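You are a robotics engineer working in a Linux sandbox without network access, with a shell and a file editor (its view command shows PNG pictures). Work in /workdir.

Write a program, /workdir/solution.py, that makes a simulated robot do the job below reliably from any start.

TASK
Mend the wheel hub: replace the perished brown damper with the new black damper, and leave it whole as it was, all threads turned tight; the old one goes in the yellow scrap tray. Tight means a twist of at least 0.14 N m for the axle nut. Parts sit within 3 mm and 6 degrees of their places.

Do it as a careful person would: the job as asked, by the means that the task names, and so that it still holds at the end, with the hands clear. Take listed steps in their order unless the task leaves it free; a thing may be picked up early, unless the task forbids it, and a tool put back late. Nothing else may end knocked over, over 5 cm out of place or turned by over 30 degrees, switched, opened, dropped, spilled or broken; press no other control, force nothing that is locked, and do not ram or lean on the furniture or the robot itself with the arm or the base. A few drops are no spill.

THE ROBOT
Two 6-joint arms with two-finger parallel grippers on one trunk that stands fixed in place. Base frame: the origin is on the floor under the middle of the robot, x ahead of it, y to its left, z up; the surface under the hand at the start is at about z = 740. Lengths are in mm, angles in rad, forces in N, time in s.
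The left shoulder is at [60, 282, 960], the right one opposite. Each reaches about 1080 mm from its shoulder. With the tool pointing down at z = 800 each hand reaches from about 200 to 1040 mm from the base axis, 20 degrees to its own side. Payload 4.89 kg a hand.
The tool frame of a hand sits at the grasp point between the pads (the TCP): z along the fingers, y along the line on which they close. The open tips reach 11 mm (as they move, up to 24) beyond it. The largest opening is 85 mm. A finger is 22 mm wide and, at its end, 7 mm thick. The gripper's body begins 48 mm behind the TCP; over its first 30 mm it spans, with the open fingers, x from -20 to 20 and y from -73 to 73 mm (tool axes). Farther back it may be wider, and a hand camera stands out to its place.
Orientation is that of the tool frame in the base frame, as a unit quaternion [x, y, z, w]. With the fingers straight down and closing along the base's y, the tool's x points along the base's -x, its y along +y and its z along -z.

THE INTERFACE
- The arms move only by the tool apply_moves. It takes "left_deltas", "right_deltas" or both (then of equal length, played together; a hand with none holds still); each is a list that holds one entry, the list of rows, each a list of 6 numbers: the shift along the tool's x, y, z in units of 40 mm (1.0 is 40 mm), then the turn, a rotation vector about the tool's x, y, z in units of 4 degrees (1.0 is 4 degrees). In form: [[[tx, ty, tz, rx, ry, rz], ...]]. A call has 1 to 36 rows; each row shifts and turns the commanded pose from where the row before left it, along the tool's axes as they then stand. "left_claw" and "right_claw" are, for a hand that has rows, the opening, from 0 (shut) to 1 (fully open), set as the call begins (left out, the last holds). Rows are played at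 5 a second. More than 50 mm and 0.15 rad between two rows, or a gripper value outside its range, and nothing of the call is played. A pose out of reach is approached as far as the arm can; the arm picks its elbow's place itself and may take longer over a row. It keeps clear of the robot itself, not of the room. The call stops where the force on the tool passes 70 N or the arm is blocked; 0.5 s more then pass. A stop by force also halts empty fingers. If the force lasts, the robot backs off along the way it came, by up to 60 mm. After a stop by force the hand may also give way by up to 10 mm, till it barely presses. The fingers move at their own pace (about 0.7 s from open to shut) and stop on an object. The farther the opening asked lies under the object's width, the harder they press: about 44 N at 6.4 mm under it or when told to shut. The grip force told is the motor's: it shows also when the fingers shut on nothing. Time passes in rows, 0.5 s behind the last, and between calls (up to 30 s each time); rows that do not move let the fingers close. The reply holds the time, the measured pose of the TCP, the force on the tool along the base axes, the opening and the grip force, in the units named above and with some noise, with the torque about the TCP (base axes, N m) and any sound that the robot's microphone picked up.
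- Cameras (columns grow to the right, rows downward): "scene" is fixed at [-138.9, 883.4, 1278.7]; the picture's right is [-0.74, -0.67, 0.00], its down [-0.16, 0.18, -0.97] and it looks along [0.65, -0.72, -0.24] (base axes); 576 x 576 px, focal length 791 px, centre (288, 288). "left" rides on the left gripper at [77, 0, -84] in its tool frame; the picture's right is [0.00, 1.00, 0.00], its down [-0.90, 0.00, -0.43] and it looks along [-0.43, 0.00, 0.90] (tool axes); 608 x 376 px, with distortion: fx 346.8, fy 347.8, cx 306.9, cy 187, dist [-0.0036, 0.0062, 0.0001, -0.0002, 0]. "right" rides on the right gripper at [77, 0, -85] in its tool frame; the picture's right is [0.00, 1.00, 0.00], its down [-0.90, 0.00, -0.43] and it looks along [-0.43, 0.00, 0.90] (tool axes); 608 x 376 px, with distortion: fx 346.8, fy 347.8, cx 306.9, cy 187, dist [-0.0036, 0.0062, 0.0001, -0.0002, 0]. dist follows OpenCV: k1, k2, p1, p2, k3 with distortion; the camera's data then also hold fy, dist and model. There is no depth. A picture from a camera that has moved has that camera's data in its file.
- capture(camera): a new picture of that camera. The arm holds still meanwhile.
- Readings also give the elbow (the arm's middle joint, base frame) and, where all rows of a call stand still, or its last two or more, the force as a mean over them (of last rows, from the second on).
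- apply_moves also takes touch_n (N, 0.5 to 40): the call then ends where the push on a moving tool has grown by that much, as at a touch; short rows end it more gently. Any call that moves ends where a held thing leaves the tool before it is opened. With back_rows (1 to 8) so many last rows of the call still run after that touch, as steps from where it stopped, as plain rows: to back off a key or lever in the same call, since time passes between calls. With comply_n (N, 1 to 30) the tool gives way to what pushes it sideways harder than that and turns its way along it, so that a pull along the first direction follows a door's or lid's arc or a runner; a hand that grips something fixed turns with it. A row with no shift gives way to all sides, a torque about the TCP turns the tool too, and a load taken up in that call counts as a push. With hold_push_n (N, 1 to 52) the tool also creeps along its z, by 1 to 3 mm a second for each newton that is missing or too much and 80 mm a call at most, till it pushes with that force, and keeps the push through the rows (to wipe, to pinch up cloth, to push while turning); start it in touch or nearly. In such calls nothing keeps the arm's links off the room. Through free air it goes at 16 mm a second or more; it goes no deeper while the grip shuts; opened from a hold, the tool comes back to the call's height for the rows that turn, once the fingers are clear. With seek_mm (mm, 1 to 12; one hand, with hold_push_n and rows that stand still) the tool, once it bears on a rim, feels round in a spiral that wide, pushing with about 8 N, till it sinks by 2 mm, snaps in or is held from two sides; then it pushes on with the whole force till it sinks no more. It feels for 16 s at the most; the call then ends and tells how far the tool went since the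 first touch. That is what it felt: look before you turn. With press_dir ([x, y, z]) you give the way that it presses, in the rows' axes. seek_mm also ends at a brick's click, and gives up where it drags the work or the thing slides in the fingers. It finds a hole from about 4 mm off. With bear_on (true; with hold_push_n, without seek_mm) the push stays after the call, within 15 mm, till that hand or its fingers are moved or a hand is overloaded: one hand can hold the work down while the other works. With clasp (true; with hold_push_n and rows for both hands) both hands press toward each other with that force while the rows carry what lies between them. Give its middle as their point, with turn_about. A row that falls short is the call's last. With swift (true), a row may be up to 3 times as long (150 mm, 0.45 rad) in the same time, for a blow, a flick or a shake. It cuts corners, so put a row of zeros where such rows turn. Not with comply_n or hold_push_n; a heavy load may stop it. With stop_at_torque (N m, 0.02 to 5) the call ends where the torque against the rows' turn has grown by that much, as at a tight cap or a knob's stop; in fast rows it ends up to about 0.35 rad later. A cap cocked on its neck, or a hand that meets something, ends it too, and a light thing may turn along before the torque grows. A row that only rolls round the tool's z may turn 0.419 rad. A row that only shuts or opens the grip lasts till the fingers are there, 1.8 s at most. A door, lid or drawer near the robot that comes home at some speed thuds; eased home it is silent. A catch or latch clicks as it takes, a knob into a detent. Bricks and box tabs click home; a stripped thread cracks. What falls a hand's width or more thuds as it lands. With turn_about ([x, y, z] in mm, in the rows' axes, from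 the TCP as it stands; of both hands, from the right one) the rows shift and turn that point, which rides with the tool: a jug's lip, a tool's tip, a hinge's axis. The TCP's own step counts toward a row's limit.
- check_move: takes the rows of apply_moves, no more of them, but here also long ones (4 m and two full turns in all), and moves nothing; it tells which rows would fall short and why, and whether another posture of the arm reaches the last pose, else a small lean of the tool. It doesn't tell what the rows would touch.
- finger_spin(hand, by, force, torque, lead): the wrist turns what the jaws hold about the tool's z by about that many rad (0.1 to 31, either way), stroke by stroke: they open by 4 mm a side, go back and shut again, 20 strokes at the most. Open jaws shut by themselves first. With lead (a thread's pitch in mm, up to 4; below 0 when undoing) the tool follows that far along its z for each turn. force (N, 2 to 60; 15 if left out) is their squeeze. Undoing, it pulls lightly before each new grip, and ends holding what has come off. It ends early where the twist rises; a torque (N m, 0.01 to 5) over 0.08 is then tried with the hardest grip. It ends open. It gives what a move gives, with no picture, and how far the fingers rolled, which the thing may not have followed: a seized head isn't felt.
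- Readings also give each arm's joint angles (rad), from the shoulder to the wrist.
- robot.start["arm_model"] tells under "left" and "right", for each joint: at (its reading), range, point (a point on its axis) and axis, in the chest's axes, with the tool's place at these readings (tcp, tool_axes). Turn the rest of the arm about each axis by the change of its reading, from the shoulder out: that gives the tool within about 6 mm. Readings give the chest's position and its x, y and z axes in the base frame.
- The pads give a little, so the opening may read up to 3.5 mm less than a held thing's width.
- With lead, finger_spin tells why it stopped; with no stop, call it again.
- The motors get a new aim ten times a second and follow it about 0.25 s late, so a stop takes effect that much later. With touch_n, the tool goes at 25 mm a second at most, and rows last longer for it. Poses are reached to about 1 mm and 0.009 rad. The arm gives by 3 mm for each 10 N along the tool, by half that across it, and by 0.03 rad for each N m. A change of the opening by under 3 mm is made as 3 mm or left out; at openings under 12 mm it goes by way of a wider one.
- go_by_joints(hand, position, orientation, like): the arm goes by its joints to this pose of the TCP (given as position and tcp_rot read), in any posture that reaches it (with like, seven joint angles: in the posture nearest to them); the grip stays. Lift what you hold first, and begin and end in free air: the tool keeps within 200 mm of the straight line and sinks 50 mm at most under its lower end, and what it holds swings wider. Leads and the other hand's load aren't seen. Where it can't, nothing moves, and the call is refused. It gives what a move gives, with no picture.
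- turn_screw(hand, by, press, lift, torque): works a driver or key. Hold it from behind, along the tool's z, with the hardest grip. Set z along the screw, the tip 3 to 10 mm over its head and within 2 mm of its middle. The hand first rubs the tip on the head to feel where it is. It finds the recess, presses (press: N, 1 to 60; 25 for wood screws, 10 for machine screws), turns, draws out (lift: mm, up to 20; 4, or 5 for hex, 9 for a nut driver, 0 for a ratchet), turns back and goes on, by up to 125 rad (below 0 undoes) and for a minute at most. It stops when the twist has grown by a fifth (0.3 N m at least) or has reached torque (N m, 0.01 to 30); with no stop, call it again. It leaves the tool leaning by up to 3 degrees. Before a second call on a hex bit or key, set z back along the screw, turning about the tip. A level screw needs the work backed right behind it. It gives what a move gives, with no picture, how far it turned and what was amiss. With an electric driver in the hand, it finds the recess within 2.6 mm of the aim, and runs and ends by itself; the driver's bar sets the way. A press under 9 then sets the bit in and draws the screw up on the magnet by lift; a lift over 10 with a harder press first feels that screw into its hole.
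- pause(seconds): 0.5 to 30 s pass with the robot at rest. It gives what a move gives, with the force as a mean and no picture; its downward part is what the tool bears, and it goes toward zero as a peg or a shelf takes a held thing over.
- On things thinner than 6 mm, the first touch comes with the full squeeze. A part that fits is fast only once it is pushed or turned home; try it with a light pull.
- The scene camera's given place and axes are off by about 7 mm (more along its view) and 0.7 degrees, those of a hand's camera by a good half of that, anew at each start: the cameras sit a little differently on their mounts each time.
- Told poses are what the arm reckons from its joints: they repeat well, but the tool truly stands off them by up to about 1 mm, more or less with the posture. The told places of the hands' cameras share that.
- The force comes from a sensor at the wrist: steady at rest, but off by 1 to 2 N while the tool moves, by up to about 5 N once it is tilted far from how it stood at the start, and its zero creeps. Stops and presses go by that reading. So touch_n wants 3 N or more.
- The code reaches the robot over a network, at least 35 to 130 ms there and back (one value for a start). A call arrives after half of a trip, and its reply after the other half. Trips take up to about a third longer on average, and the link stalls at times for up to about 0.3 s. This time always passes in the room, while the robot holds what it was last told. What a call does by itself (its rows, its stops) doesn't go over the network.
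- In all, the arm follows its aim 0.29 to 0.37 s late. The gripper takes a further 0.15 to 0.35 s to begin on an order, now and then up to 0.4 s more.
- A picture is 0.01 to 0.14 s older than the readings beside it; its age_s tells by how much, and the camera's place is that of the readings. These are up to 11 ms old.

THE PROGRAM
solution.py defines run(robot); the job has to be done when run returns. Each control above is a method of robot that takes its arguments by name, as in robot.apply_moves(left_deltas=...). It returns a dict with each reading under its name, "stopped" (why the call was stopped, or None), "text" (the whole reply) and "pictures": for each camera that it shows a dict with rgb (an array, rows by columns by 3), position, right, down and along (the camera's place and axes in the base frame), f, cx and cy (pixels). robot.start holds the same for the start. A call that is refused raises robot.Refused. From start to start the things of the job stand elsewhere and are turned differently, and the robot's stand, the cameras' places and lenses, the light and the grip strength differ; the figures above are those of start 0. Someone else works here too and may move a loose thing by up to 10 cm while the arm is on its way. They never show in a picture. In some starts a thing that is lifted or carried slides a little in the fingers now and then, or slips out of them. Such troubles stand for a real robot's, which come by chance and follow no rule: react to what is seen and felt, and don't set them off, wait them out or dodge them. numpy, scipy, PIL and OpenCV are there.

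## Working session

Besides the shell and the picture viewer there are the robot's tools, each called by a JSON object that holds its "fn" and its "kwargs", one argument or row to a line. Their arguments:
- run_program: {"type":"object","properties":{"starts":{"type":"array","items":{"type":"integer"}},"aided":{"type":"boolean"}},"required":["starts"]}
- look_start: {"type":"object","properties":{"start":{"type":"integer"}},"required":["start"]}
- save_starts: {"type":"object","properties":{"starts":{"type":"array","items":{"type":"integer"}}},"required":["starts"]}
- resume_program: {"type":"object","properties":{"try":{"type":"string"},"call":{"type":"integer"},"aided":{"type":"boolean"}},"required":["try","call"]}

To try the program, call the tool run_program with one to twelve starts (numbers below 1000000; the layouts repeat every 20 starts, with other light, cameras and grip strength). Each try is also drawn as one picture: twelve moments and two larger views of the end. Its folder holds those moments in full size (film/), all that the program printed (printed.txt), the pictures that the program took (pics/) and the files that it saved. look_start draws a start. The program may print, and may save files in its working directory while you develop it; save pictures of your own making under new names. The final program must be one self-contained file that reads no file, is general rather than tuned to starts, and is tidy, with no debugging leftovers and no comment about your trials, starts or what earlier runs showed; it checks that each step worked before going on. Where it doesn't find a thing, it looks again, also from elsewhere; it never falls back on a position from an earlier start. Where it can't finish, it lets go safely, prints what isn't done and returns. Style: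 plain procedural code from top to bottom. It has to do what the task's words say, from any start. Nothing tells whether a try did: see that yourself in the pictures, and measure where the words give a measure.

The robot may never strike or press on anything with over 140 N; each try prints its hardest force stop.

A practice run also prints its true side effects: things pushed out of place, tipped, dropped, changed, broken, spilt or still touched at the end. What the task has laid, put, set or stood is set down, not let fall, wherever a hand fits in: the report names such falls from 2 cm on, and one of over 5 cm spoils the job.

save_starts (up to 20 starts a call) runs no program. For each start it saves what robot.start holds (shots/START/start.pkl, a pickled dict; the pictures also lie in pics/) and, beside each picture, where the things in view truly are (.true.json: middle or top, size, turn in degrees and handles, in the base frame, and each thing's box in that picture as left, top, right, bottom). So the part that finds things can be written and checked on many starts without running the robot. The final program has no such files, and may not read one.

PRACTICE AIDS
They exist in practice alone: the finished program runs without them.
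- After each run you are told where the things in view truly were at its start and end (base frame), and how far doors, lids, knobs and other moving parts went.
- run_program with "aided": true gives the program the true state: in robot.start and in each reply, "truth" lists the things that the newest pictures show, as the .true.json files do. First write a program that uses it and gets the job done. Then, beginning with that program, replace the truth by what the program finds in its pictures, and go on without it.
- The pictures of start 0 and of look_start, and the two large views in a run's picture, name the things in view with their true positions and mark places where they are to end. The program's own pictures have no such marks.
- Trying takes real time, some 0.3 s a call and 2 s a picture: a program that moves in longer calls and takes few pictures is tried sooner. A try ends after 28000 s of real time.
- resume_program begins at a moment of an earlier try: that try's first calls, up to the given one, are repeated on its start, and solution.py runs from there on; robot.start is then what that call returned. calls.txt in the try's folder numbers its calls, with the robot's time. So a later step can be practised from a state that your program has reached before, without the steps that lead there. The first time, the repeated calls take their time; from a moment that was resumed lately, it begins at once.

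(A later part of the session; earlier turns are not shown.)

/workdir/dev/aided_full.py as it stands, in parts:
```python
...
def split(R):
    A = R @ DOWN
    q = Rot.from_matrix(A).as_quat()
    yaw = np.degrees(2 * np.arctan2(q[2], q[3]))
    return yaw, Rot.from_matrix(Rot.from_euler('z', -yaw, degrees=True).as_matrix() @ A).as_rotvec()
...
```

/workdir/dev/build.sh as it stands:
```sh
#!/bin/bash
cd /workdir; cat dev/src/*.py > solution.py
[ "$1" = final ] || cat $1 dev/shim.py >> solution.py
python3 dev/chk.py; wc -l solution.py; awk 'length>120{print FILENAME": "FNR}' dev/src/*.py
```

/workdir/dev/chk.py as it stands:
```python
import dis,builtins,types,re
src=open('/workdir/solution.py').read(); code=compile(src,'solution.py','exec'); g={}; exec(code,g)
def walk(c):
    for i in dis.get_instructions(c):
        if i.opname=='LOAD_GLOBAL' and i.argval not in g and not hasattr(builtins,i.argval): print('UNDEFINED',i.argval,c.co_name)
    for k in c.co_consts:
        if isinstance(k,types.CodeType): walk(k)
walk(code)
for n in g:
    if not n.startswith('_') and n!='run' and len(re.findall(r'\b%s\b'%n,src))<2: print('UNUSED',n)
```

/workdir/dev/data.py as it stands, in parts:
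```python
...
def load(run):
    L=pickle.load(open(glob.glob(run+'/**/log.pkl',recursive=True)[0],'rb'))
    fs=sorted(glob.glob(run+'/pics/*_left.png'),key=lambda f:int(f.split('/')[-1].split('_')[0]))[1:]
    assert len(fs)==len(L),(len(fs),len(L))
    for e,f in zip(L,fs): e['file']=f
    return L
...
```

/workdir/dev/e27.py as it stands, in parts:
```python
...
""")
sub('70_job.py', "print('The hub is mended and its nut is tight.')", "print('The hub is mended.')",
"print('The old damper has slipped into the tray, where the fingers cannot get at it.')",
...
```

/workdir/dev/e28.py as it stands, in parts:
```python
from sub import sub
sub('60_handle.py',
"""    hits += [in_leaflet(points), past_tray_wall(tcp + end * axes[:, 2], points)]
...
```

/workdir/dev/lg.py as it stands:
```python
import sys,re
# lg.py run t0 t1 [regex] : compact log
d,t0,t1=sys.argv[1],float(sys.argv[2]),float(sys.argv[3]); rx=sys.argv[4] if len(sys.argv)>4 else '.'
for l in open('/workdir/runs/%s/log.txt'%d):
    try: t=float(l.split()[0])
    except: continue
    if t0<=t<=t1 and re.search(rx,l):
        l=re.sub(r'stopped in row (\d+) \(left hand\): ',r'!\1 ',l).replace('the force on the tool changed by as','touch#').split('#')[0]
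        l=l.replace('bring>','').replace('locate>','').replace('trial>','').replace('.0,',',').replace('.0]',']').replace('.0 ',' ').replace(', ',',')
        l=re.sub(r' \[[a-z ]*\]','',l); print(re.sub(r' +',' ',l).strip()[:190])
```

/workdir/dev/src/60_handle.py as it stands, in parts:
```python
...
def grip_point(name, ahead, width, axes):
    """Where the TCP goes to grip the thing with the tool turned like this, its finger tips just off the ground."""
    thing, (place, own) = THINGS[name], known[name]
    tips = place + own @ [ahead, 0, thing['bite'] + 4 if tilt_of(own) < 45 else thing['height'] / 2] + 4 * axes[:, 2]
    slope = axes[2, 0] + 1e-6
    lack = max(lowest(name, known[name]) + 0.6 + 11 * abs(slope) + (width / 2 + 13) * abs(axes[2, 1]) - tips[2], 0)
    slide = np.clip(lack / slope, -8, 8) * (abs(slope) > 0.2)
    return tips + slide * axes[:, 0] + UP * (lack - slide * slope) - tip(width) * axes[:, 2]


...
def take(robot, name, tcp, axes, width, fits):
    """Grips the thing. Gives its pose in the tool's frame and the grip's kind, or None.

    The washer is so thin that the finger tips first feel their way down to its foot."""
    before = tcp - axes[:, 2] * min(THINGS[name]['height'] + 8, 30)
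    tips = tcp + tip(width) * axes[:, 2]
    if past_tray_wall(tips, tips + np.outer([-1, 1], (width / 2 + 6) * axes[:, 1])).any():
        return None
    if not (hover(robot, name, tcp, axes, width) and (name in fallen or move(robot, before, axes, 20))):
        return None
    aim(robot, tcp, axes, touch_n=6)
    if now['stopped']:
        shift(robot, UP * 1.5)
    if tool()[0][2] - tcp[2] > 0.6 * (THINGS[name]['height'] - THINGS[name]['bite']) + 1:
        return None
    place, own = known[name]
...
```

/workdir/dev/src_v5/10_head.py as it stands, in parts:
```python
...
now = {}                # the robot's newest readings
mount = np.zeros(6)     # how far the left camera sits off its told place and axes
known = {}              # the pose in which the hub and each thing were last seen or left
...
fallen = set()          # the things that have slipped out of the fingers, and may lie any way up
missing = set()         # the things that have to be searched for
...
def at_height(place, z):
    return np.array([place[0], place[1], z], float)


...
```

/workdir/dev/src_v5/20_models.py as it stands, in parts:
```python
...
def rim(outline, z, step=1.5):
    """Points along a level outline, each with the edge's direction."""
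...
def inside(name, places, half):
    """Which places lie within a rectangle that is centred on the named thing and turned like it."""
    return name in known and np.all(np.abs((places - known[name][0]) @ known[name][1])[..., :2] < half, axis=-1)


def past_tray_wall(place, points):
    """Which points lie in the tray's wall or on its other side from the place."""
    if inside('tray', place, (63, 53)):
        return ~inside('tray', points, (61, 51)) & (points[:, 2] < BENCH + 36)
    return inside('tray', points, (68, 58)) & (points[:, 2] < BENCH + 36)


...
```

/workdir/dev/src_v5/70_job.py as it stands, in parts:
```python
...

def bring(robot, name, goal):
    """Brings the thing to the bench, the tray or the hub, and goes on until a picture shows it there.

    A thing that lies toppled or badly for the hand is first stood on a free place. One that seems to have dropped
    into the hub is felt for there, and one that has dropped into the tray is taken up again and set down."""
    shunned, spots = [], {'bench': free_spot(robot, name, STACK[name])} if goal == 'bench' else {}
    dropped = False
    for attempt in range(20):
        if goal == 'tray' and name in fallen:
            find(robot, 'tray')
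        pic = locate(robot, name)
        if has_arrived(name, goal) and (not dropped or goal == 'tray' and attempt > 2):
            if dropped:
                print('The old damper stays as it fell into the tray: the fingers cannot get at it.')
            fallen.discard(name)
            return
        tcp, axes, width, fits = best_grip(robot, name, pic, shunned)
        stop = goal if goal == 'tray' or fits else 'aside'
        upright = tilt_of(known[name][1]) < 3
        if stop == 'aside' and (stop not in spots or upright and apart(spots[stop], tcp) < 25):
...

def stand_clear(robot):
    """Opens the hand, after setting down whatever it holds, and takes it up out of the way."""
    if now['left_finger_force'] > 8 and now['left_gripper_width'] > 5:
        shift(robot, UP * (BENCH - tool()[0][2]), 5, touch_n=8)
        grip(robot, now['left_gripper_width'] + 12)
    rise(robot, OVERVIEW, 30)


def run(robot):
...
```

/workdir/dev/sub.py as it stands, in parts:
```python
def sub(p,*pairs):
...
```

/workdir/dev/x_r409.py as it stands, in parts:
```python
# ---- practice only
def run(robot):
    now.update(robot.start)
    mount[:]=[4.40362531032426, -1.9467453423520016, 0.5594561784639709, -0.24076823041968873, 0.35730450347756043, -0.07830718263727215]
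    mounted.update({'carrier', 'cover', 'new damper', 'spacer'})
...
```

```bash
cd /workdir; python3 - <<'E'
import pickle
for r in ('036_start223','036_start235'):
    L=pickle.load(open('runs/%s/log.pkl'%r,'rb')); last=None; print(r)
    for i,e in enumerate(L):
        T={t['name']:t for t in e['truth'] or []}
        t=T.get('yellow scrap tray'); o=T.get('perished brown damper')
        if t:
            k=(tuple(t['centre'][:2]),t['yaw'],o and (tuple(o['centre']),o['yaw'],o['tilt']))
            if k!=last and e['t']>300 and o: print(i,round(e['t']),e['tag'][-40:],k); last=k
E
python3 dev/lg.py 036_start223 372 600 'take|lower|hover' | cut -c1-150 | head -50
```

```text
036_start223
31 312 find_pocket  ((577.0, 5.0), -90.0, ((537.0, 217.0, 815.0), -90.0, 0))
33 332 bring>find>search>overview old damper ((577.0, 5.0), -90.0, ((532.0, 216.0, 831.0), -111.0, 0))
39 378 bring>find>search>overview old damper ((577.0, 4.0), -90.0, ((577.0, 96.0, 752.0), -139.0, 90))
50 460 bring>find>search>overview old damper ((623.0, 50.0), -48.0, ((596.0, 134.0, 752.0), -44.0, 90))
53 492 bring>find>search>overview old damper ((622.0, 49.0), -49.0, ((596.0, 134.0, 752.0), -44.0, 90))
62 594 ing>put_in_tray>tray_is_there old damper ((622.0, 49.0), -49.0, ((623.0, 49.0, 815.0), -139.0, 70))
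63 599 ing>put_in_tray>tray_is_there old damper ((622.0, 49.0), -49.0, ((623.0, 49.0, 759.0), -139.0, 70))
64 606 bring>find>search>overview old damper ((622.0, 49.0), -49.0, ((627.0, 52.0, 756.0), -137.0, 90))
036_start235
34 311 find_pocket  ((627.0, -45.0), -90.0, ((587.0, 167.0, 815.0), -90.0, 0))
36 333 bring>find>search>overview old damper ((627.0, -45.0), -90.0, ((636.0, -4.0, 756.0), -111.0, 90))
41 370 bring>find>search>overview old damper ((627.0, -45.0), -90.0, ((637.0, -4.0, 756.0), -109.0, 90))
44 406 bring>find>search>overview old damper ((627.0, -44.0), -90.0, ((637.0, -3.0, 756.0), -110.0, 90))
389.1 look_closely>hover>travel>move>move p[577.7 95.7 959.6] y42 w62 g0 F[0.2,0.2,0] Mz0.01 T[577,96] z740 y-139 t90
394.4 look_closely>hover>travel>move>move p[577.1 95.5 846.9] y42 w62 g0 F[0,0,-0.4] Mz0.01 T[577,96] z740 y-139 t90
406.9 look_closely>hover>travel>move>move p[577.7 95.8 960.2] y42 w62 g0 F[0.1,0.1,-0.3] Mz0.01 T[577,96] z740 y-139 t90
412.3 look_closely>hover>travel>move>move p[577.9 95.6 846.9] y42 w62 g0 F[-0.1,0,0.5] Mz0.01 T[577,96] z740 y-139 t90
417.2 take>aim>move>move p[578.3 95.3 793.1] y41 w62 g0 F[-0.4,0.7,1.2] Mz-0.01 T[577,96] z740 y-139 t90 !4 touch
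418.2 take>shift p[578.3 95. 794.1] y41 w62 g0 F[0.1,0.1,-0.1] Mz-0.01 T[577,96] z740 y-139 t90
429.2 look_closely>hover>travel>move>move p[578.5 95.5 960.8] y41 w62 g0 F[-0.3,-0.1,0.1] Mz-0.01 T[577,96] z740 y-139 t90
434.6 look_closely>hover>travel>move>move p[578.2 95.7 846.3] y42 w62 g0 F[0.3,0.1,0.3] Mz0.01 T[577,96] z740 y-139 t90
437.9 take>hover>travel>rise>shift p[578.2 96. 959.8] y42 w62 g0 F[-0.3,0,-0.2] Mz-0.02 T[577,96] z740 y-139 t90
439.7 take>hover>travel>move>move p[540.4 62.5 959.9] y41 w62 g0 F[-0.4,-0.4,3.7] Mz0.03 T[577,96] z740 y-139 t90
445.6 take>hover>travel>move>move p[541. 62. 831.5] y41 w62 g0 F[-0.7,-1,4.3] Mz0.07 T[577,96] z740 y-139 t90
449.2 take>aim>move>move p[570. 88.7 773.9] y42 w62.4 g2 F[-2.8,-1.2,6.4] Mz0.04 T[580,105] z740 y74 t90
450.2 take>aim>move>move p[571. 89.1 774.2] y41 w62 g1 F[-1.5,-0.6,4.5] Mz0.02 T[581,106] z740 y60 t90
452.2 take>grip p[571.3 89.1 773.7] y42 w2.8 g31 F[-0.2,-0.7,5.2] Mz0.09 T[596,134] z740 y-44 t90
453.8 take>grip p[571.2 89.1 773.7] y42 w62.4 g0 F[-0.8,-0.6,4.1] Mz0.03 T[596,134] z740 y-44 t90
465.2 look_closely>hover>travel>move>move p[578.8 95.4 960.2] y42 w62.4 g0 F[-0.2,-0.3,0] Mz0.00 T[596,134] z740 y-44 t90
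470.6 look_closely>hover>travel>move>move p[577.9 95. 846.1] y41 w62.4 g0 F[-0.1,-0.1,0.3] Mz0.00 T[596,134] z740 y-44 t90
473.2 take>hover>travel>rise>shift p[578.2 95. 960.2] y41 w62.4 g0 F[-0.1,0.8,-0.1] Mz-0.01 T[596,134] z740 y-44 t90
477 take>hover>travel>move>move p[607.1 134. 959.9] y-50 w35.2 g0 F[0.2,0.9,-2.6] Mz0.04 T[596,134] z740 y-44 t90
482.3 take>hover>travel>move>move p[608.1 134.4 848.1] y-50 w35.2 g0 F[0.8,1.4,-2.4] Mz0.05 T[596,134] z740 y-44 t90
485.2 take>aim>move>move p[592.1 121.7 805. ] y-50 w35.2 g0 F[0,1,-1.4] Mz0.05 T[596,134] z740 y-44 t90 !4 touch
486.2 take>shift p[593.1 122.2 806. ] y-50 w35.2 g0 F[0.3,1.6,-2.5] Mz0.07 T[596,134] z740 y-44 t90
497.8 look_closely>hover>travel>move>move p[608. 134.6 960.1] y-50 w35.6 g0 F[0.3,1,-2.5] Mz0.04 T[596,134] z740 y-44 t90
503.1 look_closely>hover>travel>move>move p[607.1 135.1 847.5] y-50 w35.6 g0 F[0.4,1.7,-2.6] Mz0.07 T[596,134] z740 y-44 t90
525.2 look_closely>hover>travel>move>move p[597.4 133.7 959.9] y137 w62.4 g0 F[0,0.2,0.1] Mz0.01 T[596,134] z740 y-44 t90
530.5 look_closely>hover>travel>move>move p[596.5 133. 845.9] y137 w62.4 g0 F[0.1,0.3,0.4] Mz0.01 T[596,134] z740 y-44 t90
533.4 take>hover>travel>rise>shift p[596.2 133.3 960.6] y137 w62.4 g0 F[0,0.8,-0.4] Mz-0.02 T[596,134] z740 y-44 t90
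539.4 take>hover>travel>move>move p[617.1 113. 959.8] y-44 w62.4 g0 F[1.1,1,-0.2] Mz0.10 T[596,134] z740 y-44 t90
544.9 take>hover>travel>move>move p[618.3 113. 841.8] y-44 w62.4 g0 F[1.4,1,0.5] Mz0.12 T[596,134] z740 y-44 t90
548 take>aim>move>move p[605.7 124.2 795.2] y-44 w62.4 g0 F[1.8,1,1.7] Mz0.10 T[596,134] z740 y-44 t90 !4 touch
549 take>shift p[605.7 124.2 796.3] y-44 w62.4 g0 F[1.5,0.9,-0.4] Mz0.11 T[596,134] z740 y-44 t90
559.7 look_closely>hover>travel>move>move p[618.2 113.2 959.3] y-44 w62.4 g0 F[1.1,0.1,-0.2] Mz0.07 T[596,134] z740 y-44 t90
565.2 look_closely>hover>travel>move>move p[617.6 112.5 842.3] y-44 w62.4 g0 F[1.4,0.7,0.3] Mz0.10 T[596,134] z740 y-44 t90
568.3 take>hover>travel>rise>shift p[617.6 112.7 959.8] y-44 w62.4 g0 F[1.5,0.6,-0.6] Mz0.08 T[596,134] z740 y-44 t90
573.7 take>hover>travel>move>move p[575.8 154.1 960. ] y136 w62.4 g0 F[-1.4,0,-0.4] Mz0.02 T[596,134] z740 y-44 t90
579.2 take>hover>travel>move>move p[575.8 154.5 840.9] y136 w62.4 g0 F[-1.5,0.4,0.3] Mz0.03 T[596,134] z740 y-44 t90
582.8 take>aim>move>move p[592.6 137.5 776. ] y136 w62.4 g0 F[-1.8,0.8,0.2] Mz0.02 T[596,134] z740 y-44 t90
585.1 take>grip p[592.4 137.6 776.5] y136 w49.2 g36 F[-2,0.8,0.2] Mz0.03 T[596,134] z740 y-118 t90
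599.2 put_in_tray>lower>shift p[620.5 45.7 783.5] y41 w49.2 g36 F[0.1,0.2,1.3] Mz0.00 T[623,49] z743 y-139 t70 !21 touch
```

```bash
cd /workdir; python3 dev/lg.py 036_start235 328 425 'take>(aim|grip)|seen_at old' | cut -c1-150 | head -20; python3 - <<'E'
import glob,cv2,numpy as np,pickle
L=pickle.load(open('/workdir/runs/036_start235/log.pkl','rb'))
fs=sorted(glob.glob('/workdir/runs/036_start235/pics/*left.png'),key=lambda f:int(f.split('/')[-1].split('_')[0]))
fs=fs[-len(L):]
idx=[i for i,e in enumerate(L) if 'look_closely' in e['tag'] and e['name']=='old damper' and e['t']>328]
L2=pickle.load(open('/workdir/runs/036_start223/log.pkl','rb'))
f2=sorted(glob.glob('/workdir/runs/036_start223/pics/*left.png'),key=lambda f:int(f.split('/')[-1].split('_')[0]))[-len(L2):]
i2=[i for i,e in enumerate(L2) if 'look_closely' in e['tag'] and e['name']=='old damper' and e['t']>380]
cv2.imwrite('/tmp/m.png',np.hstack([cv2.imread(fs[idx[0]]),cv2.imread(f2[i2[0]])]))
E
grep -n "3[23][0-9]\.[0-9] s" runs/036_start235/calls.txt | cut -d: -f2 | tr '\n' ';'; echo; grep -n " 3[7][0-9]\.[0-9] s" runs/036_start223/calls.txt | cut -d: -f2| tr '\n' ';'
```

```text
340.7 seen_at old damper 0.41 [630.6 -17.7 763.3] y-31.9 t90 T[636,-4] z744 y-111 t90 (0.5s)
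350.2 seen_at old damper 0.56 [641.1 7. 755.8] y-109.9 t90 T[636,-4] z744 y-111 t90 (1.1s)
363.1 take>aim>move>move p[636.9 -6. 787. ] y70 w62 g0 F[-1,0,0.6] Mz0.02 T[636,-4] z744 y-162 t90 !4 touch
381 seen_at old damper 0.52 [641.4 7.4 755.8] y-110 t90 T[637,-4] z744 y-109 t90 (1.1s)
397.6 take>aim>move>move p[638. -5.5 791.8] y-110 w62 g0 F[0.2,-0.2,-0.9] Mz0.01 T[637,-3] z744 y-110 t90 !4 touch
416.5 seen_at old damper 0.45 [632.6 -16.1 755.8] y69.6 t90 T[637,-3] z744 y-110 t90 (1.2s)
228 320.2 s apply_moves;229 322.2 s apply_moves;230 323.5 s apply_moves;231 325.6 s apply_moves;232 326.4 s apply_moves;233 327.9 s apply_moves;234 328.7 s apply_moves;235 330.2 s apply_moves;236 333.1 s apply_moves;237 333.1 s capture;238 335.0 s apply_moves;239 335.1 s capture;240 336.8 s apply_moves;241 336.8 s capture;
248 370.9 s apply_moves;249 372.4 s apply_moves;250 373.4 s apply_moves;251 375.0 s apply_moves;252 378.0 s apply_moves;253 378.1 s capture;
```

View /tmp/m.png

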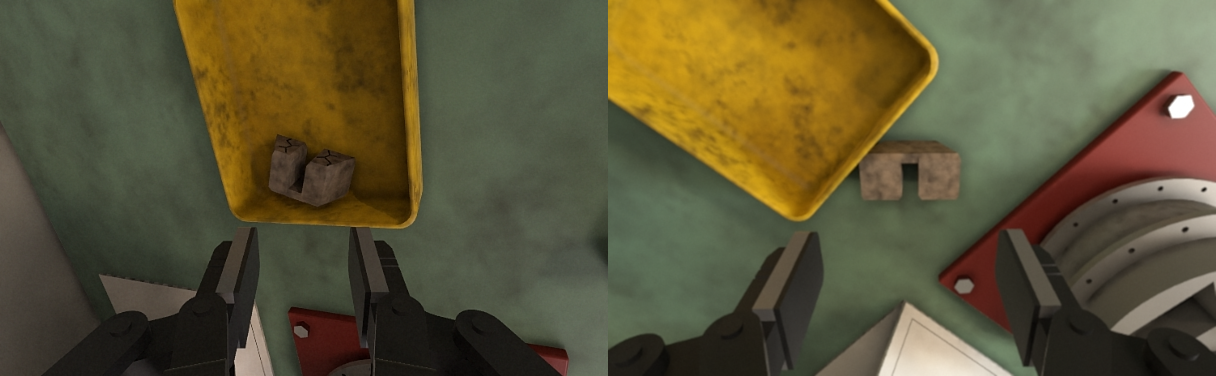

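```bash
cd /workdir/dev; cat > e29.py <<'E'
from sub import sub
sub('60_handle.py',
"""    if past_tray_wall(tips, tips + np.outer([-1, 1], (width / 2 + 6) * axes[:, 1])).any():
""",
"""    along_fingers = [[0, side * (width / 2 + 6), -back] for side in (-1, 1) for back in range(0, 50, 8)]
    if past_tray_wall(tips, tips + along_fingers @ axes.T).any():
""",
'''    The washer is so thin that the finger tips first feel their way down to its foot."""
''',
'''    No finger may reach over the tray's wall, or it would drag the tray along as it shuts.
    The washer is so thin that the finger tips first feel their way down to its foot."""
''')
sub('70_job.py',"attempt > 2","attempt > 4")
E
python3 e29.py; cd ..; python3 - <<'E'
import pickle,numpy as np
s="# ---- practice only\ndef run(robot):\n    now.update(robot.start)\n"
for r,t,cond in (('036_start223',374,"now['t']>360"),('036_start235',330,"now['t']<360")):
    L=pickle.load(open('runs/%s/log.pkl'%r,'rb'))
    e=[x for x in L if x['t']>t][0]
    s+="    if %s:\n        mount[:]=%s\n"%(cond,e['mount'].tolist())
    for k,(p,a) in e['known'].items(): s+="        known[%r]=np.array(%s),np.array(%s)\n"%(k,p.tolist(),a.tolist())
src=open('dev/src/70_job.py').read(); b=src[src.index('def bring'):src.index('def stand_clear')].replace('dropped = False','dropped = True').replace('range(20)','range(1,20)')
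s+="    missing.add('old damper'); fallen.add('old damper')\n    bring(robot,'old damper','tray')\n    stand_clear(robot)\n"
open('dev/x_rtray.py','w').write(b+s)
E
dev/build.sh dev/x_rtray.py
```

```text
1478 solution.py
```

{"fn": "resume_program", "kwargs": {
  "try": "036_start223",
  "call": 251,
  "aided": true
}}

```text
start 223: the program ran to its end; ended at 572 s after 103 calls; force stops 0; side effects: none; picture: runs/037_start223/film.png
truly, at the start (base frame, mm): black damper middle [373.0, 115.0, 753.0], turned 30.0 degrees; sprocket carrier middle [537.0, 255.0, 836.0], turned -90.0 degrees; dust cover middle [537.0, 255.0, 867.0], turned -90.0 degrees; axle spacer middle [537.0, 255.0, 882.0], turned -90.0 degrees; thick washer middle [537.0, 255.0, 893.0], turned -90.0 degrees; axle nut middle [537.0, 255.0, 900.0], turned -90.0 degrees; hub scrap top [577.0, 5.0, 744.0], turned -90.0 degrees
truly, at the end (base frame, mm): black damper middle [373.0, 115.0, 753.0], turned 30.0 degrees; black damper middle [575.0, 255.0, 815.0], turned 0.0 degrees; black damper middle [537.0, 293.0, 815.0], turned 90.0 degrees; black damper middle [499.0, 255.0, 815.0], turned -180.0 degrees; sprocket carrier middle [527.0, 571.0, 765.0], turned -90.0 degrees; perished brown damper middle [582.0, 4.0, 756.0], turned 85.0 degrees; hub scrap top [577.0, 4.0, 744.0], turned -90.0 degrees; yellow scrap tray middle [577.0, 4.0, 757.0], turned -90.0 degrees; green roller middle [552.0, -250.0, 758.0], turned -90.0 degrees; green roller middle [487.0, -250.0, 758.0], turned -90.0 degrees; green roller middle [422.0, -250.0, 758.0], turned -90.0 degrees; white slide middle [402.0, -635.0, 757.0], turned 0.0 degrees; roller board middle [487.0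, -285.0, 746.0], turned -90.0 degrees; green roller middle [552.0, -320.0, 758.0], turned -90.0 degrees
t 571.9
```

{"fn": "resume_program", "kwargs": {
  "try": "036_start235",
  "call": 235,
  "aided": true
}}

```text
start 235: the program ran to its end; ended at 473 s after 74 calls; force stops 0; side effects: hub damper old was dropped, not set down; picture: runs/038_start235/film.png
truly, at the start (base frame, mm): black damper middle [460.0, 45.0, 753.0], turned 94.0 degrees; sprocket carrier middle [587.0, 205.0, 836.0], turned -90.0 degrees; dust cover middle [587.0, 205.0, 867.0], turned -90.0 degrees; axle spacer middle [587.0, 205.0, 882.0], turned -90.0 degrees; thick washer middle [587.0, 205.0, 893.0], turned -90.0 degrees; axle nut middle [587.0, 205.0, 900.0], turned -90.0 degrees; hub scrap top [627.0, -45.0, 744.0], turned -90.0 degrees; yellow scrap tray middle [627.0, -45.0, 757.0], turned -90.0 degrees; green roller middle [537.0, -300.0, 758.0], turned -90.0 degrees; green roller middle [602.0, -300.0, 758.0], turned -90.0 degrees; green roller middle [472.0, -300.0, 758.0], turned -90.0 degrees; ribbed board middle [447.0, 405.0, 748.0], turned -90.0 degrees; roller board middle [537.0, -335.0, 746.0], turned -90.0 degrees; green roller middle [537.0, -370.0, 758.0], turned -90.0 degrees; green roller middle [602.0, -370.0, 758.0], turned -90.0 degrees; green roller middle [472.0, -370.0, 758.0], turned -90.0 degrees
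truly, at the end (base frame, mm): black damper middle [460.0, 45.0, 753.0], turned 94.0 degrees; black damper middle [625.0, 205.0, 815.0], turned 0.0 degrees; black damper middle [587.0, 243.0, 815.0], turned 90.0 degrees; black damper middle [549.0, 205.0, 815.0], turned -180.0 degrees; sprocket carrier middle [575.0, 518.0, 765.0], turned -90.0 degrees; dust cover middle [621.0, 433.0, 746.0], turned -90.0 degrees; axle spacer middle [551.0, 384.0, 749.0], turned -92.0 degrees; thick washer middle [651.0, 327.0, 742.0], turned -93.0 degrees; axle nut middle [437.0, -37.0, 745.0], turned -29.0 degrees; perished brown damper middle [637.0, -4.0, 756.0], turned -110.0 degrees; hub scrap top [627.0, -44.0, 744.0], turned -90.0 degrees; yellow scrap tray middle [627.0, -44.0, 757.0], turned -90.0 degrees; green roller middle [602.0, -300.0, 758.0], turned -90.0 degrees; green roller middle [537.0, -300.0, 758.0], turned -90.0 degrees; leaflet middle [808.0, 322.0, 873.0], turned -91.0 degrees; green roller middle [472.0, -370.0, 758.0], turned -90.0 degrees
The old damper stays as it fell into the tray: the fingers cannot get at it.
t 472.8
```

```bash
cd /workdir; dev/build.sh final; for r in 037_start223 038_start235; do python3 dev/lg.py $r 300 900 'take>(aim|grip)' | cut -c1-130 | head -14; echo; done
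```

```text
1346 solution.py
433.6 take>aim>move p[578.9 94.6 793.1] y41 w62 g0 F[-0.7,1.2,1.4] Mz0.00 T[577,96] z740 y-139 t90 !4 touch
465.9 take>aim>move p[590.4 82.3 800.1] y-48 w38 g0 F[1,1,2.4] Mz0.07 T[577,97] z740 y85 t90 !3 touch
499.8 take>aim>move p[577.4 95.2 793.3] y-138 w62.4 g0 F[-0.5,1.2,1.9] Mz0.00 T[576,97] z740 y159 t90 !4 touch
534.6 take>aim>move p[577.8 96.4 770.8] y133 w38.4 g0 F[0,0.7,0.5] Mz-0.01 T[576,97] z740 y159 t90
536.2 take>grip p[577.8 96.4 770.9] y132 w24.8 g36 F[-0.5,0.8,0.7] Mz0.00 T[577,98] z740 y-127 t90

362 take>aim>move p[637.4 -5.2 792.6] y70 w62.4 g1 F[-0.7,-0.2,2] Mz0.01 T[636,-5] z744 y-77 t90 !4 touch
396.8 take>aim>move p[637.9 -5.5 793.2] y-110 w62.4 g1 F[-0.1,-0.8,1.4] Mz0.02 T[637,-5] z744 y-70 t90 !4 touch
429.9 take>aim>move p[637. -6.2 797.5] y-20 w38 g0 F[0,-1.1,1.2] Mz0.03 T[637,-5] z744 y-100 t90 !4 touch
450.8 take>aim>move p[637.2 -5.6 791.8] y70 w62.4 g0 F[0.7,-0.4,-0.6] Mz-0.01 T[637,-4] z744 y-110 t90 !4 touch
```

```bash
cd /workdir/dev; cat > e30.py <<'E'
from sub import sub
sub('60_handle.py',
"""    slope = axes[2, 0] + 1e-6
""",
"""    if name == 'old damper' and inside('tray', tips, (63, 53)):
        sideways = at_height(axes[:, 0], 0)
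        tips += sideways * np.clip((known['tray'][0] - tips) @ sideways / 5, -7, 7)
    slope = axes[2, 0] + 1e-6
""",
'''its finger tips just off the ground."""
''',
'''its finger tips just off the ground.

    In the tray the fingers keep a little toward the middle, so that they pass the rim."""
''')
E
python3 e30.py; cd ..; dev/build.sh dev/x_rtray.py
```

```text
1483 solution.py
```

{"fn": "resume_program", "kwargs": {
  "try": "036_start235",
  "call": 235,
  "aided": true
}}

```text
start 235: the program ran to its end; ended at 399 s after 37 calls; force stops 0; side effects: none; picture: runs/039_start235/film.png
truly, at the start (base frame, mm): black damper middle [460.0, 45.0, 753.0], turned 94.0 degrees; sprocket carrier middle [587.0, 205.0, 836.0], turned -90.0 degrees; dust cover middle [587.0, 205.0, 867.0], turned -90.0 degrees; axle spacer middle [587.0, 205.0, 882.0], turned -90.0 degrees; thick washer middle [587.0, 205.0, 893.0], turned -90.0 degrees; axle nut middle [587.0, 205.0, 900.0], turned -90.0 degrees; hub scrap top [627.0, -45.0, 744.0], turned -90.0 degrees; yellow scrap tray middle [627.0, -45.0, 757.0], turned -90.0 degrees; green roller middle [537.0, -300.0, 758.0], turned -90.0 degrees; green roller middle [602.0, -300.0, 758.0], turned -90.0 degrees; green roller middle [472.0, -300.0, 758.0], turned -90.0 degrees; ribbed board middle [447.0, 405.0, 748.0], turned -90.0 degrees; roller board middle [537.0, -335.0, 746.0], turned -90.0 degrees; green roller middle [537.0, -370.0, 758.0], turned -90.0 degrees; green roller middle [602.0, -370.0, 758.0], turned -90.0 degrees; green roller middle [472.0, -370.0, 758.0], turned -90.0 degrees
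truly, at the end (base frame, mm): black damper middle [460.0, 45.0, 753.0], turned 94.0 degrees; black damper middle [625.0, 205.0, 815.0], turned 0.0 degrees; black damper middle [587.0, 243.0, 815.0], turned 90.0 degrees; black damper middle [549.0, 205.0, 815.0], turned -180.0 degrees; sprocket carrier middle [575.0, 518.0, 765.0], turned -90.0 degrees; dust cover middle [621.0, 433.0, 746.0], turned -90.0 degrees; axle spacer middle [551.0, 384.0, 749.0], turned -92.0 degrees; thick washer middle [651.0, 327.0, 742.0], turned -93.0 degrees; axle nut middle [437.0, -37.0, 745.0], turned -29.0 degrees; perished brown damper middle [635.0, -45.0, 756.0], turned 173.0 degrees; hub scrap top [627.0, -36.0, 744.0], turned -91.0 degrees; yellow scrap tray middle [627.0, -36.0, 757.0], turned -91.0 degrees; green roller middle [602.0, -300.0, 758.0], turned -90.0 degrees; green roller middle [537.0, -300.0, 758.0], turned -90.0 degrees; green roller middle [472.0, -300.0, 758.0], turned -90.0 degrees; roller board middle [537.0, -335.0, 746.0], turned -90.0 degrees
t 399.4
```

```bash
cd /workdir; dev/build.sh final; python3 dev/lg.py 039_start235 300 900 'take>(aim|grip)|lower' | cut -c1-130 | head -14
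```

```text
1351 solution.py
364.1 take>aim>move p[633.3 -12.8 767.9] y70 w62 g0 F[0.6,-0.2,-0.1] Mz-0.02 T[637,-4] z744 y-109 t90
366.1 take>grip p[633.4 -12.7 768.1] y70 w48 g23 F[0.6,-0.3,0] Mz-0.02 T[636,-4] z744 y-113 t90
379.2 put_in_tray>lower>shift p[618.1 -45.7 767.4] y0 w48 g23 F[-0.2,-0.3,0.4] Mz0.04 T[631,-45] z743 y0 t110 !21 touch
```

```bash
cd /workdir; dev/build.sh final; grep -nE "truth|pickle|open\(|shim|practice" solution.py; diff dev/final_v5.py solution.py; rm -rf dev/src_v6; cp -r dev/src dev/src_v6
```

```text
1351 solution.py
832a833
>     hits += [inside('hub', points, (91, 91)) & (points[:, 2] < PLATE - 2)]
851c852,854
<     """Where the TCP goes to grip the thing with the tool turned like this, its finger tips just off the ground."""
---
>     """Where the TCP goes to grip the thing with the tool turned like this, its finger tips just off the ground.
> 
>     In the tray the fingers keep a little toward the middle, so that they pass the rim."""
853a857,859
>     if name == 'old damper' and inside('tray', tips, (63, 53)):
>         sideways = at_height(axes[:, 0], 0)
>         tips += sideways * np.clip((known['tray'][0] - tips) @ sideways / 5, -7, 7)
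876c882,884
<     """The tool's pose and the width for taking the thing as it lies, and whether it can be fitted in that grip."""
---
>     """The tool's pose and the width for taking the thing as it lies, and whether it can be fitted in that grip.
> 
>     Grips like the shunned ones count as worse, above all those that put the fingers in the very same places."""
892a901
>             cost += 6 * (name not in KEYED) * sum(np.abs(np.diag(axes.T @ other)).min() > 0.99 for other in shunned)
974a984
>     No finger may reach over the tray's wall, or it would drag the tray along as it shuts.
978c988,989
<     if past_tray_wall(tips, tips + np.outer([-1, 1], (width / 2 + 6) * axes[:, 1])).any():
---
>     along_fingers = [[0, side * (width / 2 + 6), -back] for side in (-1, 1) for back in range(0, 50, 8)]
>     if past_tray_wall(tips, tips + along_fingers @ axes.T).any():
1282c1293
<         if has_arrived(name, goal) and (not dropped or goal == 'tray' and attempt > 2):
---
>         if has_arrived(name, goal) and (not dropped or goal == 'tray' and attempt > 4):
```

{"fn": "run_program", "kwargs": {
  "starts": [500,501,502,503,504,505,506,507,508,509]
}}

```text
start 500: the program ran to its end; ended at 566 s after 389 calls; force stops 0; side effects: none; picture: runs/040_start500/film.png
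truly, at the start (base frame, mm): black damper middle [596.0, -42.0, 753.0], turned 70.0 degrees; sprocket carrier middle [737.0, 55.0, 836.0], turned -90.0 degrees; dust cover middle [737.0, 55.0, 867.0], turned -90.0 degrees; axle spacer middle [737.0, 55.0, 882.0], turned -90.0 degrees; thick washer middle [737.0, 55.0, 893.0], turned -90.0 degrees; axle nut middle [737.0, 55.0, 900.0], turned -90.0 degrees; hub scrap top [698.0, -185.0, 744.0], turned -19.0 degrees; ribbed board middle [597.0, 255.0, 748.0], turned -90.0 degrees; yellow scrap tray middle [698.0, -185.0, 757.0], turned -19.0 degrees
truly, at the end (base frame, mm): sprocket carrier middle [737.0, 55.0, 836.0], turned -90.0 degrees; dust cover middle [737.0, 54.0, 867.0], turned -91.0 degrees; axle spacer middle [737.0, 55.0, 882.0], turned -97.0 degrees; thick washer middle [737.0, 54.0, 893.0], turned -90.0 degrees; axle nut middle [737.0, 55.0, 900.0], turned 59.0 degrees; perished brown damper middle [697.0, -184.0, 757.0], turned -109.0 degrees; hub scrap top [698.0, -185.0, 744.0], turned -19.0 degrees; leaflet middle [954.0, 77.0, 873.0], turned -93.0 degrees; yellow scrap tray middle [698.0, -185.0, 757.0], turned -19.0 degrees; ribbed board middle [597.0, 255.0, 748.0], turned -90.0 degrees
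The nut bears a twist of 0.24 N m.
The hub is mended.

start 501: the program ran to its end; ended at 614 s after 425 calls; force stops 0; side effects: none; picture: runs/040_start501/film.png
truly, at the start (base frame, mm): black damper middle [309.0, 96.0, 753.0], turned 145.0 degrees; sprocket carrier middle [487.0, 205.0, 836.0], turned -90.0 degrees; dust cover middle [487.0, 205.0, 867.0], turned -90.0 degrees; axle spacer middle [487.0, 205.0, 882.0], turned -90.0 degrees; thick washer middle [487.0, 205.0, 893.0], turned -90.0 degrees; axle nut middle [487.0, 205.0, 900.0], turned -90.0 degrees; hub scrap top [515.0, 25.0, 744.0], turned -176.0 degrees; yellow scrap tray middle [515.0, 25.0, 757.0], turned -176.0 degrees; ribbed board middle [347.0, 405.0, 748.0], turned -90.0 degrees; leaflet middle [722.0, 276.0, 873.0], turned -89.0 degrees; green roller middle [502.0, -300.0, 758.0], turned -90.0 degrees; green roller middle [437.0, -300.0, 758.0], turned -90.0 degrees
truly, at the end (base frame, mm): sprocket carrier middle [487.0, 206.0, 836.0], turned -90.0 degrees; dust cover middle [487.0, 205.0, 867.0], turned -91.0 degrees; axle spacer middle [487.0, 205.0, 882.0], turned -91.0 degrees; thick washer middle [487.0, 205.0, 893.0], turned -75.0 degrees; axle nut middle [487.0, 205.0, 900.0], turned 14.0 degrees; perished brown damper middle [515.0, 28.0, 757.0], turned 93.0 degrees; hub scrap top [515.0, 25.0, 744.0], turned -176.0 degrees; leaflet middle [722.0, 276.0, 873.0], turned -89.0 degrees; yellow scrap tray middle [515.0, 25.0, 757.0], turned -176.0 degrees; ribbed board middle [347.0, 405.0, 748.0], turned -90.0 degrees; green roller middle [437.0, -370.0, 758.0], turned -90.0 degrees
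The nut has slipped out of the fingers.
The nut has slipped out of the fingers.
The nut bears a twist of 0.23 N m.
The hub is mended.

start 502: the program ran to its end; ended at 555 s after 394 calls; force stops 0; side effects: none; picture: runs/040_start502/film.png
truly, at the start (base frame, mm): black damper middle [287.0, 210.0, 753.0], turned 114.0 degrees; sprocket carrier middle [437.0, 305.0, 836.0], turned -90.0 degrees; dust cover middle [437.0, 305.0, 867.0], turned -90.0 degrees; axle spacer middle [437.0, 305.0, 882.0], turned -90.0 degrees; thick washer middle [437.0, 305.0, 893.0], turned -90.0 degrees; axle nut middle [437.0, 305.0, 900.0], turned -90.0 degrees; hub scrap top [459.0, 136.0, 744.0], turned -92.0 degrees; ribbed board middle [297.0, 505.0, 748.0], turned -90.0 degrees; yellow scrap tray middle [459.0, 136.0, 757.0], turned -92.0 degrees
truly, at the end (base frame, mm): sprocket carrier middle [437.0, 305.0, 836.0], turned -90.0 degrees; dust cover middle [437.0, 304.0, 867.0], turned -91.0 degrees; axle spacer middle [437.0, 305.0, 882.0], turned -90.0 degrees; thick washer middle [437.0, 305.0, 893.0], turned -91.0 degrees; axle nut middle [437.0, 305.0, 900.0], turned 180.0 degrees; perished brown damper middle [457.0, 136.0, 757.0], turned 178.0 degrees; hub scrap top [459.0, 136.0, 744.0], turned -91.0 degrees; leaflet middle [671.0, 336.0, 873.0], turned -90.0 degrees; yellow scrap tray middle [459.0, 136.0, 757.0], turned -91.0 degrees; ribbed board middle [297.0, 505.0, 748.0], turned -90.0 degrees; ramp plate middle [449.0, -635.0, 764.0], turned -65.0 degrees; leaflet middle [686.0, -435.0, 873.0], turned -90.0 degrees
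The nut bears a twist of 0.28 N m.
The hub is mended.

start 503: the program ran to its end; ended at 583 s after 388 calls; force stops 0; side effects: none; picture: runs/040_start503/film.png
truly, at the start (base frame, mm): black damper middle [373.0, 115.0, 753.0], turned 30.0 degrees; sprocket carrier middle [537.0, 255.0, 836.0], turned -90.0 degrees; dust cover middle [537.0, 255.0, 867.0], turned -90.0 degrees; axle spacer middle [537.0, 255.0, 882.0], turned -90.0 degrees; thick washer middle [537.0, 255.0, 893.0], turned -90.0 degrees; axle nut middle [537.0, 255.0, 900.0], turned -90.0 degrees; hub scrap top [577.0, 5.0, 744.0], turned -90.0 degrees; yellow scrap tray middle [577.0, 5.0, 757.0], turned -90.0 degrees; leaflet middle [757.0, 370.0, 873.0], turned -91.0 degrees
truly, at the end (base frame, mm): sprocket carrier middle [537.0, 255.0, 836.0], turned -90.0 degrees; dust cover middle [538.0, 255.0, 867.0], turned -91.0 degrees; axle spacer middle [537.0, 255.0, 882.0], turned -90.0 degrees; thick washer middle [537.0, 255.0, 893.0], turned -89.0 degrees; axle nut middle [537.0, 255.0, 900.0], turned 180.0 degrees; perished brown damper middle [577.0, 4.0, 757.0], turned -180.0 degrees; hub scrap top [577.0, 5.0, 744.0], turned -90.0 degrees; leaflet middle [757.0, 370.0, 873.0], turned -91.0 degrees; ribbed board middle [397.0, 455.0, 748.0], turned -90.0 degrees; yellow scrap tray middle [577.0, 5.0, 757.0], turned -90.0 degrees; white slide middle [402.0, -635.0, 757.0], turned 0.0 degrees
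The nut bears a twist of 0.27 N m.
The hub is mended.

start 504: the program ran to its end; ended at 577 s after 390 calls; force stops 0; side effects: none; picture: runs/040_start504/film.png
truly, at the start (base frame, mm): black damper middle [544.0, -48.0, 753.0], turned -31.0 degrees; sprocket carrier middle [687.0, 105.0, 836.0], turned -90.0 degrees; dust cover middle [687.0, 105.0, 867.0], turned -90.0 degrees; axle spacer middle [687.0, 105.0, 882.0], turned -90.0 degrees; thick washer middle [687.0, 105.0, 893.0], turned -90.0 degrees; axle nut middle [687.0, 105.0, 900.0], turned -90.0 degrees; hub scrap top [727.0, -145.0, 744.0], turned -90.0 degrees
truly, at the end (base frame, mm): sprocket carrier middle [686.0, 105.0, 836.0], turned -90.0 degrees; dust cover middle [687.0, 105.0, 867.0], turned -89.0 degrees; axle spacer middle [688.0, 105.0, 882.0], turned -41.0 degrees; thick washer middle [686.0, 105.0, 893.0], turned -90.0 degrees; axle nut middle [687.0, 105.0, 900.0], turned 60.0 degrees; perished brown damper middle [724.0, -143.0, 757.0], turned -180.0 degrees; hub scrap top [727.0, -145.0, 744.0], turned -90.0 degrees; leaflet middle [928.0, 118.0, 873.0], turned -91.0 degrees; ribbed board middle [547.0, 305.0, 748.0], turned -90.0 degrees; yellow scrap tray middle [727.0, -145.0, 757.0], turned -90.0 degrees; green roller middle [572.0, -470.0, 758.0], turned -90.0 degrees
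The spacer has slipped out of the fingers.
The nut bears a twist of 0.23 N m.
The hub is mended.

start 505: the program ran to its end; ended at 584 s after 408 calls; force stops 0; side effects: none; picture: runs/040_start505/film.png
truly, at the start (base frame, mm): black damper middle [611.0, -160.0, 753.0], turned 63.0 degrees; sprocket carrier middle [687.0, 105.0, 836.0], turned -90.0 degrees; dust cover middle [687.0, 105.0, 867.0], turned -90.0 degrees; axle spacer middle [687.0, 105.0, 882.0], turned -90.0 degrees; thick washer middle [687.0, 105.0, 893.0], turned -90.0 degrees; axle nut middle [687.0, 105.0, 900.0], turned -90.0 degrees; hub scrap top [606.0, -54.0, 744.0], turned 1.0 degrees; ribbed board middle [547.0, 305.0, 748.0], turned -90.0 degrees
truly, at the end (base frame, mm): sprocket carrier middle [688.0, 105.0, 836.0], turned -90.0 degrees; dust cover middle [686.0, 105.0, 867.0], turned -90.0 degrees; axle spacer middle [687.0, 105.0, 882.0], turned -92.0 degrees; thick washer middle [688.0, 105.0, 893.0], turned -91.0 degrees; axle nut middle [687.0, 105.0, 900.0], turned 55.0 degrees; perished brown damper middle [605.0, -52.0, 757.0], turned 92.0 degrees; hub scrap top [606.0, -54.0, 744.0], turned 1.0 degrees; leaflet middle [928.0, 217.0, 873.0], turned -88.0 degrees; yellow scrap tray middle [606.0, -54.0, 757.0], turned 1.0 degrees; ribbed board middle [547.0, 305.0, 748.0], turned -90.0 degrees; green roller middle [572.0, -470.0, 758.0], turned -90.0 degrees
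The nut bears a twist of 0.25 N m.
The hub is mended.

start 506: the program ran to its end; ended at 566 s after 381 calls; force stops 0; side effects: none; picture: runs/040_start506/film.png
truly, at the start (base frame, mm): black damper middle [574.0, -162.0, 753.0], turned -153.0 degrees; sprocket carrier middle [637.0, 55.0, 836.0], turned -90.0 degrees; dust cover middle [637.0, 55.0, 867.0], turned -90.0 degrees; axle spacer middle [637.0, 55.0, 882.0], turned -90.0 degrees; thick washer middle [637.0, 55.0, 893.0], turned -90.0 degrees; axle nut middle [637.0, 55.0, 900.0], turned -90.0 degrees; hub scrap top [452.0, -49.0, 744.0], turned -86.0 degrees; yellow scrap tray middle [452.0, -49.0, 757.0], turned -86.0 degrees; ribbed board middle [497.0, 255.0, 748.0], turned -90.0 degrees
truly, at the end (base frame, mm): sprocket carrier middle [637.0, 55.0, 836.0], turned -90.0 degrees; dust cover middle [637.0, 55.0, 867.0], turned -90.0 degrees; axle spacer middle [637.0, 55.0, 882.0], turned -90.0 degrees; thick washer middle [637.0, 55.0, 893.0], turned -90.0 degrees; axle nut middle [637.0, 55.0, 900.0], turned 57.0 degrees; perished brown damper middle [452.0, -47.0, 757.0], turned -176.0 degrees; hub scrap top [452.0, -49.0, 744.0], turned -86.0 degrees; leaflet middle [872.0, 164.0, 873.0], turned -91.0 degrees; yellow scrap tray middle [452.0, -49.0, 757.0], turned -86.0 degrees; ribbed board middle [497.0, 255.0, 748.0], turned -90.0 degrees; green roller middle [522.0, -520.0, 758.0], turned -90.0 degrees; green roller middle [522.0, -450.0, 758.0], turned -90.0 degrees
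The nut bears a twist of 0.25 N m.
The hub is mended.

start 507: the program ran to its end; ended at 585 s after 410 calls; force stops 0; side effects: none; picture: runs/040_start507/film.png
truly, at the start (base frame, mm): black damper middle [449.0, -12.0, 753.0], turned -59.0 degrees; sprocket carrier middle [637.0, 155.0, 836.0], turned -90.0 degrees; dust cover middle [637.0, 155.0, 867.0], turned -90.0 degrees; axle spacer middle [637.0, 155.0, 882.0], turned -90.0 degrees; thick washer middle [637.0, 155.0, 893.0], turned -90.0 degrees; axle nut middle [637.0, 155.0, 900.0], turned -90.0 degrees; hub scrap top [677.0, -95.0, 744.0], turned -90.0 degrees; ribbed board middle [497.0, 355.0, 748.0], turned -90.0 degrees; yellow scrap tray middle [677.0, -95.0, 757.0], turned -90.0 degrees; leaflet middle [857.0, 259.0, 873.0], turned -83.0 degrees
truly, at the end (base frame, mm): sprocket carrier middle [638.0, 155.0, 836.0], turned -90.0 degrees; dust cover middle [638.0, 155.0, 867.0], turned -91.0 degrees; axle spacer middle [637.0, 155.0, 882.0], turned -89.0 degrees; thick washer middle [637.0, 155.0, 893.0], turned -90.0 degrees; axle nut middle [637.0, 155.0, 900.0], turned -1.0 degrees; perished brown damper middle [675.0, -95.0, 757.0], turned -179.0 degrees; hub scrap top [677.0, -95.0, 744.0], turned -90.0 degrees; leaflet middle [857.0, 259.0, 873.0], turned -83.0 degrees; ribbed board middle [497.0, 355.0, 748.0], turned -90.0 degrees; yellow scrap tray middle [677.0, -95.0, 757.0], turned -90.0 degrees; green roller middle [522.0, -420.0, 758.0], turned -90.0 degrees
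The nut bears a twist of 0.24 N m.
The hub is mended.

start 508: the program ran to its end; ended at 606 s after 386 calls; force stops 0; side effects: none; picture: runs/040_start508/film.png
truly, at the start (base frame, mm): black damper middle [307.0, -97.0, 753.0], turned 128.0 degrees; sprocket carrier middle [437.0, 205.0, 836.0], turned -90.0 degrees; dust cover middle [437.0, 205.0, 867.0], turned -90.0 degrees; axle spacer middle [437.0, 205.0, 882.0], turned -90.0 degrees; thick washer middle [437.0, 205.0, 893.0], turned -90.0 degrees; axle nut middle [437.0, 205.0, 900.0], turned -90.0 degrees; hub scrap top [436.0, 1.0, 744.0], turned -10.0 degrees; yellow scrap tray middle [436.0, 1.0, 757.0], turned -10.0 degrees; leaflet middle [662.0, 325.0, 873.0], turned -91.0 degrees; green roller middle [452.0, -300.0, 758.0], turned -90.0 degrees; green roller middle [387.0, -300.0, 758.0], turned -90.0 degrees
truly, at the end (base frame, mm): sprocket carrier middle [437.0, 205.0, 836.0], turned -90.0 degrees; dust cover middle [437.0, 205.0, 867.0], turned -91.0 degrees; axle spacer middle [438.0, 205.0, 882.0], turned -91.0 degrees; thick washer middle [437.0, 205.0, 893.0], turned -90.0 degrees; axle nut middle [437.0, 205.0, 900.0], turned 56.0 degrees; perished brown damper middle [437.0, 1.0, 757.0], turned -98.0 degrees; hub scrap top [436.0, 1.0, 744.0], turned -10.0 degrees; leaflet middle [662.0, 325.0, 873.0], turned -91.0 degrees; yellow scrap tray middle [436.0, 1.0, 757.0], turned -10.0 degrees; ribbed board middle [297.0, 405.0, 748.0], turned -90.0 degrees; leaflet middle [686.0, -535.0, 873.0], turned -90.0 degrees; green roller middle [452.0, -370.0, 758.0], turned -90.0 degrees
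The nut bears a twist of 0.25 N m.
The hub is mended.

start 509: the program ran to its end; ended at 551 s after 387 calls; force stops 0; side effects: none; picture: runs/040_start509/film.png
truly, at the start (base frame, mm): black damper middle [591.0, -185.0, 753.0], turned 173.0 degrees; sprocket carrier middle [787.0, 5.0, 836.0], turned -90.0 degrees; dust cover middle [787.0, 5.0, 867.0], turned -90.0 degrees; axle spacer middle [787.0, 5.0, 882.0], turned -90.0 degrees; thick washer middle [787.0, 5.0, 893.0], turned -90.0 degrees; axle nut middle [787.0, 5.0, 900.0], turned -90.0 degrees; hub scrap top [795.0, -181.0, 744.0], turned 44.0 degrees; ribbed board middle [647.0, 205.0, 748.0], turned -90.0 degrees
truly, at the end (base frame, mm): black damper middle [787.0, -33.0, 815.0], turned -90.0 degrees; sprocket carrier middle [787.0, 6.0, 836.0], turned -90.0 degrees; dust cover middle [788.0, 5.0, 867.0], turned -91.0 degrees; axle spacer middle [787.0, 5.0, 882.0], turned -89.0 degrees; thick washer middle [787.0, 6.0, 893.0], turned -90.0 degrees; axle nut middle [787.0, 5.0, 900.0], turned 58.0 degrees; perished brown damper middle [798.0, -185.0, 757.0], turned 138.0 degrees; hub scrap top [795.0, -181.0, 744.0], turned 44.0 degrees; leaflet middle [1005.0, 92.0, 873.0], turned -87.0 degrees; yellow scrap tray middle [795.0, -181.0, 757.0], turned 44.0 degrees; ribbed board middle [647.0, 205.0, 748.0], turned -90.0 degrees
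The nut bears a twist of 0.24 N m.
The hub is mended.
```

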